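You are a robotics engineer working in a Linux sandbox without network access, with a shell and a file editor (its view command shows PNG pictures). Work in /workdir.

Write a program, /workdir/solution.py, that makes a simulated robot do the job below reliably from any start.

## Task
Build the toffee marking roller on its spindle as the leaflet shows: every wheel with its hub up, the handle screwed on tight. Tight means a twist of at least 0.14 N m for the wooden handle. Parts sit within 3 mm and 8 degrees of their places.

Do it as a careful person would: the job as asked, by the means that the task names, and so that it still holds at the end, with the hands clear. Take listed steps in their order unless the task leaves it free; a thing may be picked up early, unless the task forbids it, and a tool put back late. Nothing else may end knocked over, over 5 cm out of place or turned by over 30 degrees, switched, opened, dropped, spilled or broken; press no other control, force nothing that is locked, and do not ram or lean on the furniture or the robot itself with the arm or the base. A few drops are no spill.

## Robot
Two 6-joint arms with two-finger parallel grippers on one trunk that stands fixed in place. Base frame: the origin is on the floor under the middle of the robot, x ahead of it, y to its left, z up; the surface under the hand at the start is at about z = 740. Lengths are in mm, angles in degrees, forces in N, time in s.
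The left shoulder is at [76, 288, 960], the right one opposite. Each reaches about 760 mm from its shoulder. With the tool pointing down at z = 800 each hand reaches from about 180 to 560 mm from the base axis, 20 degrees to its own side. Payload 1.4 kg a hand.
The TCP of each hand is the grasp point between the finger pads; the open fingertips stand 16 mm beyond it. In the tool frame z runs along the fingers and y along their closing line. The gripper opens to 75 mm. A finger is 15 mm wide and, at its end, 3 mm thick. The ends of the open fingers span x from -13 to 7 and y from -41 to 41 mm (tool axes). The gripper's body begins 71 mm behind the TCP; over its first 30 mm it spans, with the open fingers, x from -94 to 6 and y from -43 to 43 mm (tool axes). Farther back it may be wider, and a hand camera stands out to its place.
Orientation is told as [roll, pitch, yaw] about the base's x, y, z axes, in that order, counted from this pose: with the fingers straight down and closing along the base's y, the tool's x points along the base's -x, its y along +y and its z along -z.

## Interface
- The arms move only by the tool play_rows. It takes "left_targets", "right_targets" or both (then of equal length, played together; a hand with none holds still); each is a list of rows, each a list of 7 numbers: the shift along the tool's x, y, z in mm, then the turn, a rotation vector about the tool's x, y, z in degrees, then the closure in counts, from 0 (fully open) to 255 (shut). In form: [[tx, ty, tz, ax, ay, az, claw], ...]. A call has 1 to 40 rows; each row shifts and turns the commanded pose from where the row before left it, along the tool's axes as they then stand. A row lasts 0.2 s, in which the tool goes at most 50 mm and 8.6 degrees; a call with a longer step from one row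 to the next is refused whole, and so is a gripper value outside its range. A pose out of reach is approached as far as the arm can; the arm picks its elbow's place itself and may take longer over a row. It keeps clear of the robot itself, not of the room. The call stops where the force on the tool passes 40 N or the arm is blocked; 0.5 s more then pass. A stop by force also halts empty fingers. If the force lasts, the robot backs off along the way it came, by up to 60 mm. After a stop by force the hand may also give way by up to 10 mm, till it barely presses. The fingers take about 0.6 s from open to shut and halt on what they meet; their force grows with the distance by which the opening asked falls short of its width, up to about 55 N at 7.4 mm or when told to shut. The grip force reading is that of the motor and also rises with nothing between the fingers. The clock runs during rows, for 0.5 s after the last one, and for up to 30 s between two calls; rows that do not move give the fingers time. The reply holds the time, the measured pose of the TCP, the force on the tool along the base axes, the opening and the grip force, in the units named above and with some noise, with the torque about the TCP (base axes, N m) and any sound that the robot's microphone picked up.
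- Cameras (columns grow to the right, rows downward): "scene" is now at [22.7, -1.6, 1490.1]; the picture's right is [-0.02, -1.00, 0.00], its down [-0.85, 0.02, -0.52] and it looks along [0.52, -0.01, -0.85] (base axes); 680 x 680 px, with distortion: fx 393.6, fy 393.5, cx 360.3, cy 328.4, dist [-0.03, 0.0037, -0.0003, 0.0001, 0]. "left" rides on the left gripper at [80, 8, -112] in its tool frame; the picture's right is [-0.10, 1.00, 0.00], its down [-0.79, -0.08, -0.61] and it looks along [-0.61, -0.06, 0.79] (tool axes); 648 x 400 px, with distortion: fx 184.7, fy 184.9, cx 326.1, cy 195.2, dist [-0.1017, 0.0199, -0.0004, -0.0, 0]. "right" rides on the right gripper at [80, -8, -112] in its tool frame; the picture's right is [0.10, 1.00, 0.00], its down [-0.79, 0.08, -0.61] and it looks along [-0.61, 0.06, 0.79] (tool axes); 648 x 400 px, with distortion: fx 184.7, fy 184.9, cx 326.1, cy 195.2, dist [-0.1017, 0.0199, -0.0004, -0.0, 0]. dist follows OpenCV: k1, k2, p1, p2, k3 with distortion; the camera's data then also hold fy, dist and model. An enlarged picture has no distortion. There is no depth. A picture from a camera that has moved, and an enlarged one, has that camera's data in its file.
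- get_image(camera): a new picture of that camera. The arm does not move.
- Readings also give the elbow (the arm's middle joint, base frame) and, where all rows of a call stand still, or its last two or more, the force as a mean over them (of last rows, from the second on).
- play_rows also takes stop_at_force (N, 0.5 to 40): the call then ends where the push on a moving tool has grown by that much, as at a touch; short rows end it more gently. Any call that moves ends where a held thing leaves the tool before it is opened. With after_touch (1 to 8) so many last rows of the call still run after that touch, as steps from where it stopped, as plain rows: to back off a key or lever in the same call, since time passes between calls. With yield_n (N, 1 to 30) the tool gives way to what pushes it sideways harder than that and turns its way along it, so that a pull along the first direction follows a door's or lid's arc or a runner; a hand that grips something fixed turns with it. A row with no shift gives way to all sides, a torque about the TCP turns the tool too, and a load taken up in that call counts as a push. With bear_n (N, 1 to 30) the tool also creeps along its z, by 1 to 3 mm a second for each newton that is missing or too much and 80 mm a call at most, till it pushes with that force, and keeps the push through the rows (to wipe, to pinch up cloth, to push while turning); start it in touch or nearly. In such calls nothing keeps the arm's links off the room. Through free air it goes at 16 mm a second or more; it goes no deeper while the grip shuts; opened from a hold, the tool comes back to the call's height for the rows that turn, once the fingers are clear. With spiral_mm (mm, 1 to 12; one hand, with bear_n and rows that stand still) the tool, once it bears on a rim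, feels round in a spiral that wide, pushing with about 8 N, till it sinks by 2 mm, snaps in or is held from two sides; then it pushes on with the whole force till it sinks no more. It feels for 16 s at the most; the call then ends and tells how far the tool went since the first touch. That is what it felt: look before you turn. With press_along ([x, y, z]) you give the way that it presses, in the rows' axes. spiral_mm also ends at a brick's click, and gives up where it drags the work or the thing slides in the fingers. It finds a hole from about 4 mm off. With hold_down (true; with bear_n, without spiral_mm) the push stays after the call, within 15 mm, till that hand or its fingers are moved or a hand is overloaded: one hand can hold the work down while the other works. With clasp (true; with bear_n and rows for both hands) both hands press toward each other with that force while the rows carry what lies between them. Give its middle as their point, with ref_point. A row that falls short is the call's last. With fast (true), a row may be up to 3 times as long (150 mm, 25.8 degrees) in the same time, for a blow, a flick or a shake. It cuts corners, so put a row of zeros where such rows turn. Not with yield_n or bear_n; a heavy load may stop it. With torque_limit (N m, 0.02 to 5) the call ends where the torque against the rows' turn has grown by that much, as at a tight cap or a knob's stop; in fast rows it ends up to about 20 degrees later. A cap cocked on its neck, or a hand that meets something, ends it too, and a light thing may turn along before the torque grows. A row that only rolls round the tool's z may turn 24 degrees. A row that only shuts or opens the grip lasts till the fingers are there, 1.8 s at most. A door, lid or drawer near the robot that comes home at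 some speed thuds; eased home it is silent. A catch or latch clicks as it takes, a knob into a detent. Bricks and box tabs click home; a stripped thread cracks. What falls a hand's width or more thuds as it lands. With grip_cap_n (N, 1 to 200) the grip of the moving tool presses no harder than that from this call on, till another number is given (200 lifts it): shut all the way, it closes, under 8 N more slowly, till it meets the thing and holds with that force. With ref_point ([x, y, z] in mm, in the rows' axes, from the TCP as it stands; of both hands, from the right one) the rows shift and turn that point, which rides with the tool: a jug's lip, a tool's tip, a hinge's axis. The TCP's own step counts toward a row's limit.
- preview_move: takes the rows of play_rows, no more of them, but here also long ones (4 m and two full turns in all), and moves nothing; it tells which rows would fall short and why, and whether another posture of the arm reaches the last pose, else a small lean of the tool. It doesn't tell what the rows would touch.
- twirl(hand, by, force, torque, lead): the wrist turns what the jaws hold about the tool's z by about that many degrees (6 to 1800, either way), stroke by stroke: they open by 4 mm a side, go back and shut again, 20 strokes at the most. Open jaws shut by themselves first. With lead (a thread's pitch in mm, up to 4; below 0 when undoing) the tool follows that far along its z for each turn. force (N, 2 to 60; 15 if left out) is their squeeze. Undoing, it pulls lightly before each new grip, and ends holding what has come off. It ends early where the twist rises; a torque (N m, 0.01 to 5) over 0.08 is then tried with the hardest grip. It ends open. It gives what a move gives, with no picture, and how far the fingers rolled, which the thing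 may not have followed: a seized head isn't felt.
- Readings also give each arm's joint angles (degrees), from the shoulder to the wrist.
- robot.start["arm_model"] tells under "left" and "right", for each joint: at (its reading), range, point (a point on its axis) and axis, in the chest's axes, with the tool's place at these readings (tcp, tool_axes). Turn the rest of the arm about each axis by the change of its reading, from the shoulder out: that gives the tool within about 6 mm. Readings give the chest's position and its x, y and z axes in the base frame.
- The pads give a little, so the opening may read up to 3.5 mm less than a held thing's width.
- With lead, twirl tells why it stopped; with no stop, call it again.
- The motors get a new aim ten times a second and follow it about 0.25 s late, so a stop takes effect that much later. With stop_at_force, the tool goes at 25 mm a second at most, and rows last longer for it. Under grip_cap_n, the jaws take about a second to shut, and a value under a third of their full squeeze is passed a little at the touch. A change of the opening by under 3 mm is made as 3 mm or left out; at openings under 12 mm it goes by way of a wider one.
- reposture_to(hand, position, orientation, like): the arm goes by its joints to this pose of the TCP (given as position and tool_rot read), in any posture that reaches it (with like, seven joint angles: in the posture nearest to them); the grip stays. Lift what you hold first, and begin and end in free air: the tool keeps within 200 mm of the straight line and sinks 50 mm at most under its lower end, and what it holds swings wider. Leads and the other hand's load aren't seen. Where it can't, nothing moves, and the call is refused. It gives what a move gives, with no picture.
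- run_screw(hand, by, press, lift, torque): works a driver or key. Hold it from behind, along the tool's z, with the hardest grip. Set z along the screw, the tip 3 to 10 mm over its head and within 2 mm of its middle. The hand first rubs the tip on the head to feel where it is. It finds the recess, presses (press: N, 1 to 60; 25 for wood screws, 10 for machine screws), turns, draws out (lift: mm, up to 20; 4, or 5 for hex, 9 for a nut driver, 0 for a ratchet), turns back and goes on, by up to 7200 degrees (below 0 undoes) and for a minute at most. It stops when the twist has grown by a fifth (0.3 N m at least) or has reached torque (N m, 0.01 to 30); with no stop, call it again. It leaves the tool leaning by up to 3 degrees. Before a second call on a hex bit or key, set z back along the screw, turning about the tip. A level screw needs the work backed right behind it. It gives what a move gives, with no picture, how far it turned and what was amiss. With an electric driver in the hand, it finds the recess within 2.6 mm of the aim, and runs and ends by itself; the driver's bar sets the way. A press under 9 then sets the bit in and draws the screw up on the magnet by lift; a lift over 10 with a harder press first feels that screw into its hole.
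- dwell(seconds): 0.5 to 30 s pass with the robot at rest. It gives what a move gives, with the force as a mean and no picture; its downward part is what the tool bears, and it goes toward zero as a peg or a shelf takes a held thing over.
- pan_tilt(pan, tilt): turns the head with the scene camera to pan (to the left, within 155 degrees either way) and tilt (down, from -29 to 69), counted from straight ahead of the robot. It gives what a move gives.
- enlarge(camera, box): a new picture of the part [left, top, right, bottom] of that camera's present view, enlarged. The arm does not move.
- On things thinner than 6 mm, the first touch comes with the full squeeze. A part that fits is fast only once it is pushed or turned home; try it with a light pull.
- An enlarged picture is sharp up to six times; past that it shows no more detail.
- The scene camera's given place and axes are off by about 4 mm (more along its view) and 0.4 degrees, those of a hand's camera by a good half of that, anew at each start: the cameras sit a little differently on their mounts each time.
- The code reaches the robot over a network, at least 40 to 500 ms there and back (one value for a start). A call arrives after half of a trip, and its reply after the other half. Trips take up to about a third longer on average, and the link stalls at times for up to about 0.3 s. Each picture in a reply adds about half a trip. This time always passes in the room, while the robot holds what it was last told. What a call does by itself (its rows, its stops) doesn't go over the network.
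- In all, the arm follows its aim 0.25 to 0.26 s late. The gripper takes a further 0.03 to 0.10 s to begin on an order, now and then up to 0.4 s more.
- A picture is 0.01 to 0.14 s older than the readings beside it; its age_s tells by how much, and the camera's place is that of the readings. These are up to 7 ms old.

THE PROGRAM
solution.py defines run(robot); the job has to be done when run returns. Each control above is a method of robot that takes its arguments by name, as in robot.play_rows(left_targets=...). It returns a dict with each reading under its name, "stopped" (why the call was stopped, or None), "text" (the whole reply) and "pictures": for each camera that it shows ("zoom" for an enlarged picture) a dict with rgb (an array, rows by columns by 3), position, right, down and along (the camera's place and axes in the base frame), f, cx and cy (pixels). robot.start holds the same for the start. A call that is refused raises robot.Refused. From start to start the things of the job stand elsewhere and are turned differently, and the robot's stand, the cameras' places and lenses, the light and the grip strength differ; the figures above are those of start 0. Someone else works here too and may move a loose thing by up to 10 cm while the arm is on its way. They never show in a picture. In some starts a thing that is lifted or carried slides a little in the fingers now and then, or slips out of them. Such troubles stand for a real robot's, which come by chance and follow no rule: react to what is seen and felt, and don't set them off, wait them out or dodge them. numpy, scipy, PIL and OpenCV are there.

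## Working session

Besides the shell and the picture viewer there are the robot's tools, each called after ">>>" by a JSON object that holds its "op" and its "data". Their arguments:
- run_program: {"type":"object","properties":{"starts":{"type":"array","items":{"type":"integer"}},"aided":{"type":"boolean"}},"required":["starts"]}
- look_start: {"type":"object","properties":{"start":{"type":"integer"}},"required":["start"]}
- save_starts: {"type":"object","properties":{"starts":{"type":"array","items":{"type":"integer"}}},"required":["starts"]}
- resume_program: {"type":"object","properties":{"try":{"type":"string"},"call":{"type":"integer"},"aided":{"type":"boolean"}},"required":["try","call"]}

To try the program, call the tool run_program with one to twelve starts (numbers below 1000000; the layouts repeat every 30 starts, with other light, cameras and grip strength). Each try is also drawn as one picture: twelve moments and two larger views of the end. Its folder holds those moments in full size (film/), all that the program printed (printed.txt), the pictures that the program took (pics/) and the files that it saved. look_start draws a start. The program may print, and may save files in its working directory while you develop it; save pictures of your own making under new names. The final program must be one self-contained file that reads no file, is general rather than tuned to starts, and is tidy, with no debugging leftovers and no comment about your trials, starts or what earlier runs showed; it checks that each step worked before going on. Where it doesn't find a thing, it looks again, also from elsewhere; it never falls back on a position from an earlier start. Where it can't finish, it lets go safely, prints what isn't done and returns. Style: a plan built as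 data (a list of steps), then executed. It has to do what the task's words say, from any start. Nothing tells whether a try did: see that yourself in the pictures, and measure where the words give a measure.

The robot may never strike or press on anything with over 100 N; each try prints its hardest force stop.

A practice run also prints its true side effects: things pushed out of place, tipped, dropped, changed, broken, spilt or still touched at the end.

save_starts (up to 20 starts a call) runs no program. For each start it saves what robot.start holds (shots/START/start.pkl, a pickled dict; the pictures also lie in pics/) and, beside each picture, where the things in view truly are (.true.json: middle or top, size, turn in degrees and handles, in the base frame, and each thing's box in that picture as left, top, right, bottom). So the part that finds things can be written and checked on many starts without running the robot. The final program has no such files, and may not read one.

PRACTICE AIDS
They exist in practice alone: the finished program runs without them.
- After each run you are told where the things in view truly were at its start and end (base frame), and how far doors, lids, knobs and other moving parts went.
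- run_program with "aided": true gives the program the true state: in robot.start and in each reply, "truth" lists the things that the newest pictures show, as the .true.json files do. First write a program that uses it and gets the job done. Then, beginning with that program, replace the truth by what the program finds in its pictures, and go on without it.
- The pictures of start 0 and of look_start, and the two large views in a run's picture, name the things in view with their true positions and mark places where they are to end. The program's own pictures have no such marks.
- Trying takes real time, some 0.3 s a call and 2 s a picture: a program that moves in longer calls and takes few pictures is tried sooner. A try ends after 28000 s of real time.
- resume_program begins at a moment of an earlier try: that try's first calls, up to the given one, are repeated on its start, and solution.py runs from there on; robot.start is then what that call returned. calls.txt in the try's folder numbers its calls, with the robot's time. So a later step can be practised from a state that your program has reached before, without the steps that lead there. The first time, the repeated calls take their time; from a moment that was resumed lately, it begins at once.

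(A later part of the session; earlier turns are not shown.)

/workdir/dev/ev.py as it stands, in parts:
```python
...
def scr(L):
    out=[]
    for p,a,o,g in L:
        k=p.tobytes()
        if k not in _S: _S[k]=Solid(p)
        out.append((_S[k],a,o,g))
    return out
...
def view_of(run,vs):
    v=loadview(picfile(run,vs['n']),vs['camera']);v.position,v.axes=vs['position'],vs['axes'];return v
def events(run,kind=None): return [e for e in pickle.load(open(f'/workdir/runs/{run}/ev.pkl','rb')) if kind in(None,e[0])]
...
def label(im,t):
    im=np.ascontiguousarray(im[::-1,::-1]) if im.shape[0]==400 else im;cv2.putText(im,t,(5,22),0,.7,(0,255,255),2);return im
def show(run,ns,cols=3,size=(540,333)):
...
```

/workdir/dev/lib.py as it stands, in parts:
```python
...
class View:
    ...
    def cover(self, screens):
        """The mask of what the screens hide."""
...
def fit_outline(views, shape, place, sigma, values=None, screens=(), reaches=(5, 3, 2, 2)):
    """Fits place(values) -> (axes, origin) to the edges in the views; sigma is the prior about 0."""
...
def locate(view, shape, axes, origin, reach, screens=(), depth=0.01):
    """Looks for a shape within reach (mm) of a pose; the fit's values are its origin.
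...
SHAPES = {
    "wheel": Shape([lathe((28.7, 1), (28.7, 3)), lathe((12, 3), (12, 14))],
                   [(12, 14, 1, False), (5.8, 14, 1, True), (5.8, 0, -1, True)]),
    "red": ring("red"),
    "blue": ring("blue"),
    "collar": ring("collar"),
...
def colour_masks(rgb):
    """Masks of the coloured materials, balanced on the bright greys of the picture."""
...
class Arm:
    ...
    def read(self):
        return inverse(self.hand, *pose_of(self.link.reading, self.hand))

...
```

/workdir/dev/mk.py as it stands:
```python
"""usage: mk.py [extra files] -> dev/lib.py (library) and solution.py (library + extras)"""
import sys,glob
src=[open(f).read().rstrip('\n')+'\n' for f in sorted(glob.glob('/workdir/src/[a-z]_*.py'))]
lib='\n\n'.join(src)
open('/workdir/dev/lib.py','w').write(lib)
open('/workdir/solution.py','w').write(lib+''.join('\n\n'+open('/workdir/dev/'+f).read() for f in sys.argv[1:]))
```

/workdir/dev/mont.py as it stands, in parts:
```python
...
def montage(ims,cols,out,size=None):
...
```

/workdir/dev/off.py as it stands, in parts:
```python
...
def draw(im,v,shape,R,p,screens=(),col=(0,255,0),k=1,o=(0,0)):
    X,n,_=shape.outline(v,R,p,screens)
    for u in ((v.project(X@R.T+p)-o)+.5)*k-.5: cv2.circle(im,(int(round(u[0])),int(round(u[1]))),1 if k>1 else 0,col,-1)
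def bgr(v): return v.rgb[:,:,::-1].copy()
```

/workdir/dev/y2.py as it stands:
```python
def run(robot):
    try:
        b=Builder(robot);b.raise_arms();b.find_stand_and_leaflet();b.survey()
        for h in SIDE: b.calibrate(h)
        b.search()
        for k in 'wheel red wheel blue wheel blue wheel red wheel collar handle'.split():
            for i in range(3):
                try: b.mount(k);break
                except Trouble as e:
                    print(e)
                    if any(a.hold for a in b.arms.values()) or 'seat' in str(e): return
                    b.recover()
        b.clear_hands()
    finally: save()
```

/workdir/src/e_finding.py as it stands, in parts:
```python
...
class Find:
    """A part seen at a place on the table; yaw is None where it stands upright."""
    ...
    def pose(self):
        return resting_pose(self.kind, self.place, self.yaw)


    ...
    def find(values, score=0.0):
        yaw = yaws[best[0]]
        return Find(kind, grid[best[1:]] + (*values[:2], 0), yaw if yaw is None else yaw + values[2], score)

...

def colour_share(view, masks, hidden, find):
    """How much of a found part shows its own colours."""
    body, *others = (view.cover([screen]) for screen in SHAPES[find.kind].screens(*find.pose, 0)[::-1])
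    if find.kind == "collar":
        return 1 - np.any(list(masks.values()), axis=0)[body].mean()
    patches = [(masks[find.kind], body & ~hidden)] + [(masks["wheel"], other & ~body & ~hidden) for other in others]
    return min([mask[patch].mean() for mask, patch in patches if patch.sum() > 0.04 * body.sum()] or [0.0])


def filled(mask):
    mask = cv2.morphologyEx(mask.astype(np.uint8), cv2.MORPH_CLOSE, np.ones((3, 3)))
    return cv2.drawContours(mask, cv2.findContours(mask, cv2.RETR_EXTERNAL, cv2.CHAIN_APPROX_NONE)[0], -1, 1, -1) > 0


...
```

View /workdir/pics/m.png

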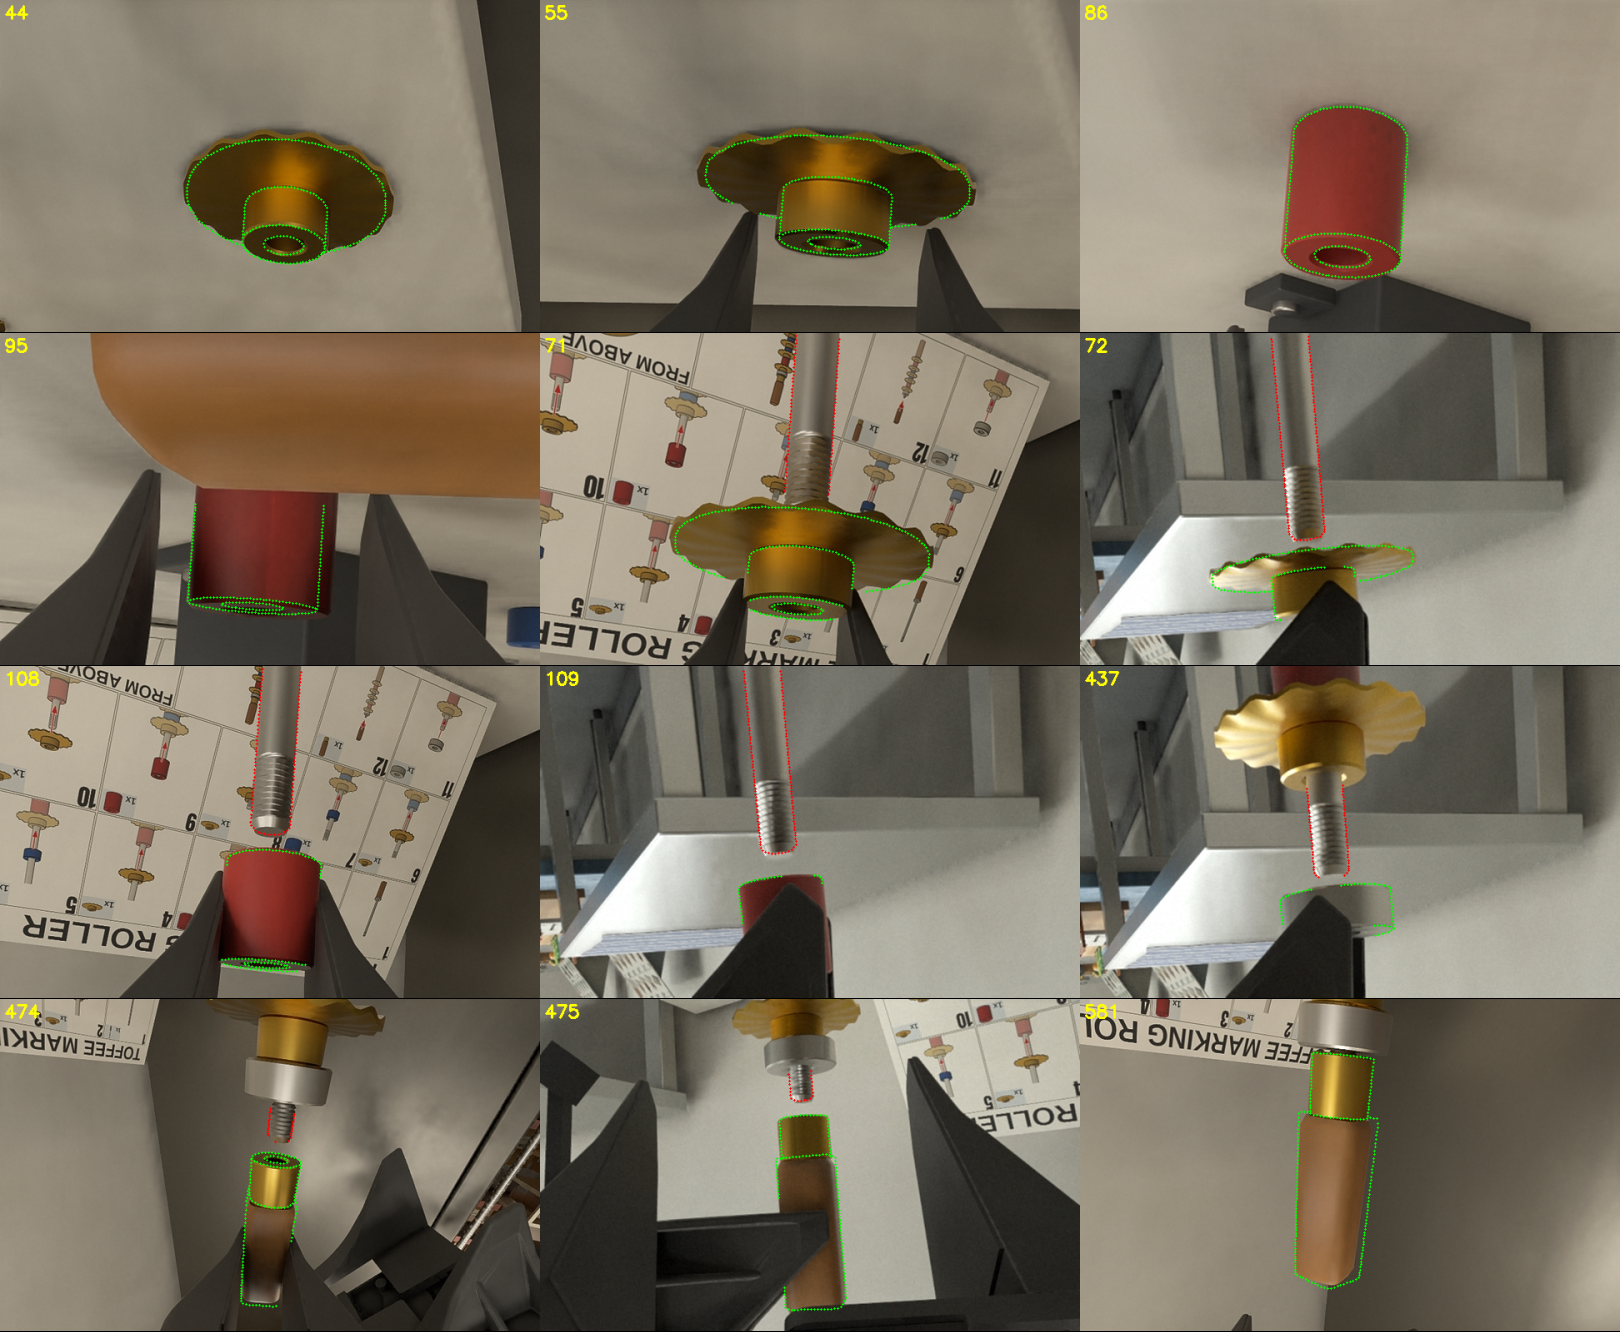

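```bash
cd /workdir/dev; sed -i 's/im=np.ascontiguousarray(im\[::-1,::-1\]) if im.shape\[0\]==400 else im;//' ev.py
python3 - <<'E'
s=open('../src/e_finding.py').read()
s=s.replace('''def colour_share(view, masks, hidden, find):''','''def refit_part(view, find, screens):
    """Fits a part that is about where expected; its height is left free, as the camera's is not exact."""
    shape = SHAPES[find.kind]

    def moved(values, score=0.0):
        return Find(find.kind, find.place + values[:3], find.yaw if find.yaw is None else find.yaw + values[3], score)

    shift = locate(view, shape, *find.pose, 10, screens).values - find.pose[1]
    fit = fit_outline([view], shape, lambda values: moved(values).pose, (6, 6, 4, 5), [*shift, 0], screens,
                      (8, 6, 4, 3, 2, 2))
    return moved(fit.values, fit.score if fit.seen > 0.2 else 0.0)


def colour_share(view, masks, hidden, find):''')
open('../src/e_finding.py','w').write(s)
E
python3 mk.py x0.py y2.py
cat > e7.py <<'E'
from ev import *
import sys,time
run=sys.argv[1];rng=np.random.default_rng(0)
for e in events(run,'look'):
    _,vs,kind,place,yaw,S,score=e;v=view_of(run,vs);S=scr(S);out=[]
    t=time.time()
    for k in range(3):
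        f=refit_part(v,Find(kind,place+rng.normal(size=3)*(3,3,1.5)*(k>0),yaw,0),S)
        out.append(f'{f.score:.2f} {np.round(f.place-place,1)}')
    masks={kind: filled(mask) for kind, mask in colour_masks(v.rgb).items()}
    print(vs['n'],kind,f'{score:.2f} ->',*out,f'col {colour_share(v,masks,v.cover(S),f):.2f}',f'{(time.time()-t)/3:.2f}s')
E
python3 e7.py 019_start0
```

```text
44 wheel 0.41 -> 0.45 [-2.6 -3.7  1.9] 0.47 [-3.2 -5.5  3.2] 0.44 [-2.6 -3.3  1.8] col 0.98 0.09s
46 wheel 0.38 -> 0.44 [-2.2 -4.5  1.5] 0.46 [-2.3 -5.2  1.7] 0.45 [-2.3 -5.2  1.8] col 0.97 0.07s
55 wheel 0.39 -> 0.47 [-1.3 -3.4  1.5] 0.48 [-1.3 -3.7  1.6] 0.47 [-1.3 -3.1  1.4] col 0.97 0.10s
86 red 0.37 -> 0.60 [-1.7 -1.5  1.4] 0.60 [-1.7 -1.5  1.4] 0.60 [-1.7 -1.5  1.4] col 0.98 0.09s
88 red 0.36 -> 0.56 [-2.4 -1.5  1.9] 0.56 [-2.4 -1.5  1.9] 0.56 [-2.4 -1.5  1.9] col 0.96 0.08s
95 red 0.41 -> 0.40 [-1.1 -0.7  0.6] 0.43 [ 8.3  4.5 -1.9] 0.40 [ 1.8  0.9 -1.1] col 0.99 0.08s
124 wheel 0.42 -> 0.45 [ 0.8  1.7 -0.7] 0.54 [-1.8 -1.9  1.2] 0.54 [-1.9 -1.9  1.2] col 0.93 0.07s
126 wheel 0.45 -> 0.46 [ 0.4  0.4 -0.3] 0.47 [ 0.5  0.6 -0.3] 0.49 [-3.1 -3.9  1.3] col 0.90 0.07s
134 wheel 0.48 -> 0.53 [-3.4 -3.7  1.1] 0.53 [-3.4 -3.8  1.2] 0.48 [-0.3 -0.4  0.2] col 0.97 0.07s
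166 blue 0.56 -> 0.60 [ 0.6  0.4 -0.4] 0.60 [ 0.6  0.4 -0.4] 0.60 [ 0.6  0.4 -0.4] col 0.93 0.06s
168 blue 0.51 -> 0.52 [ 0.9  0.6 -0.6] 0.52 [ 0.8  0.6 -0.6] 0.52 [ 0.9  0.6 -0.6] col 0.95 0.08s
181 blue 0.61 -> 0.61 [-3.5 -2.7  1. ] 0.61 [-3.5 -2.8  1. ] 0.61 [-3.5 -2.8  1. ] col 0.91 0.07s
207 wheel 0.44 -> 0.50 [ 1.1  0.8 -0.2] 0.50 [ 1.1  0.8 -0.2] 0.50 [ 1.1  0.8 -0.2] col 0.98 0.09s
209 wheel 0.51 -> 0.57 [-0.2 -0.   0.1] 0.57 [-0.1 -0.   0.1] 0.51 [-3.4 -2.6  1.1] col 0.92 0.08s
218 wheel 0.45 -> 0.61 [0.4 0.3 1.2] 0.46 [-3.5 -2.   1.7] 0.61 [0.5 0.3 1.2] col 0.94 0.07s
248 blue 0.35 -> 0.48 [-3.   6.3  2.4] 0.47 [-3.2  6.6  2.5] 0.48 [-3.   6.3  2.4] col 0.93 0.12s
250 blue 0.57 -> 0.68 [-1.8  3.1  0.7] 0.68 [-1.8  3.1  0.7] 0.68 [-1.8  3.1  0.7] col 0.82 0.06s
257 blue 0.40 -> 0.77 [-2.6  5.7  1.3] 0.77 [-2.6  5.7  1.3] 0.77 [-2.6  5.7  1.3] col 0.49 0.06s
280 wheel 0.50 -> 0.50 [ 0.7 -0.1 -0.4] 0.50 [ 0.7 -0.1 -0.4] 0.41 [ 3.6 -0.5 -1.2] col 0.97 0.06s
282 wheel 0.37 -> 0.39 [ 0.3 -0.  -0.5] 0.53 [ 3.9 -0.5 -0.7] 0.53 [ 3.9 -0.5 -0.7] col 0.93 0.16s
288 wheel 0.52 -> 0.58 [-1.6  0.4  0.3] 0.58 [-1.6  0.4  0.3] 0.58 [-1.6  0.4  0.3] col 0.85 0.09s
316 red 0.39 -> 0.60 [-1.1 -1.7  1.2] 0.60 [-1.1 -1.7  1.2] 0.60 [-1.1 -1.7  1.2] col 0.97 0.06s
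318 red 0.37 -> 0.62 [-2.  -2.9  1.6] 0.61 [-2.  -2.9  1.6] 0.61 [-2.  -2.9  1.6] col 0.96 0.07s
326 red 0.41 -> 0.76 [0.3 0.4 1.8] 0.56 [2.3 3.3 0.6] 0.76 [0.3 0.4 1.8] col 0.96 0.07s
362 wheel 0.43 -> 0.47 [ 1.9 -0.8 -0.4] 0.46 [ 2.2 -0.9 -0.6] 0.49 [-1.9  0.8  0.8] col 0.93 0.07s
364 wheel 0.55 -> 0.54 [-0.  0.  0.] 0.54 [ 0. -0. -0.] 0.42 [-6.   3.3  1.4] col 0.86 0.08s
377 wheel 0.42 -> 0.62 [ 0.8 -0.3  0.8] 0.62 [ 0.8 -0.3  0.8] 0.62 [ 0.8 -0.4  0.8] col 0.82 0.08s
405 collar 0.46 -> 0.56 [ 2.   0.5 -0.9] 0.56 [ 2.   0.5 -0.9] 0.56 [ 2.   0.5 -0.9] col 1.00 0.06s
407 collar 0.56 -> 0.58 [ 0.4  0.1 -0.2] 0.54 [ 4.6  0.7 -1.4] 0.58 [ 0.4  0.1 -0.2] col 1.00 0.06s
414 collar 0.65 -> 0.67 [ 0.8  0.2 -0.2] 0.67 [ 0.8  0.2 -0.2] 0.67 [ 0.7  0.2 -0.2] col 1.00 0.07s
449 handle 0.54 -> 0.66 [ 1.  -1.4 -3.4] 0.66 [ 1.  -1.4 -3.4] 0.66 [ 1.  -1.4 -3.4] col 0.83 0.05s
451 handle 0.56 -> 0.68 [ 1.5 -1.  -3.1] 0.68 [ 1.6 -1.  -3.2] 0.68 [ 1.5 -1.  -3.2] col 0.76 0.04s
460 handle 0.57 -> 0.66 [ 1.4 -1.  -2.5] 0.66 [ 1.4 -1.  -2.5] 0.66 [ 1.4 -1.  -2.5] col 0.76 0.04s
```

```bash
cd /workdir/dev; cat > e8.py <<'E'
from ev import *
import sys
run=sys.argv[1];ns=list(map(int,sys.argv[2:]));ims=[]
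for e in events(run,'look'):
    _,vs,kind,place,yaw,S,score=e
    if vs['n'] in ns:
        v=view_of(run,vs);S=scr(S);f=refit_part(v,Find(kind,place,yaw,0),S);im=bgr(v);draw(im,v,SHAPES[kind],*f.pose,S,k=1.0001)
        m=colour_masks(v.rgb);M=np.zeros_like(im)
        for k,c in dict(wheel=(0,255,255),handle=(0,100,200),red=(0,0,255),blue=(255,0,0)).items(): M[m[k]]=c
        ims+=[label(im,str(vs['n'])),M]
montage(ims,4,'/workdir/pics/m.png',(405,250))
E
python3 e8.py 019_start0 257 250 460 451 218 377
```

```text
(no output)
```

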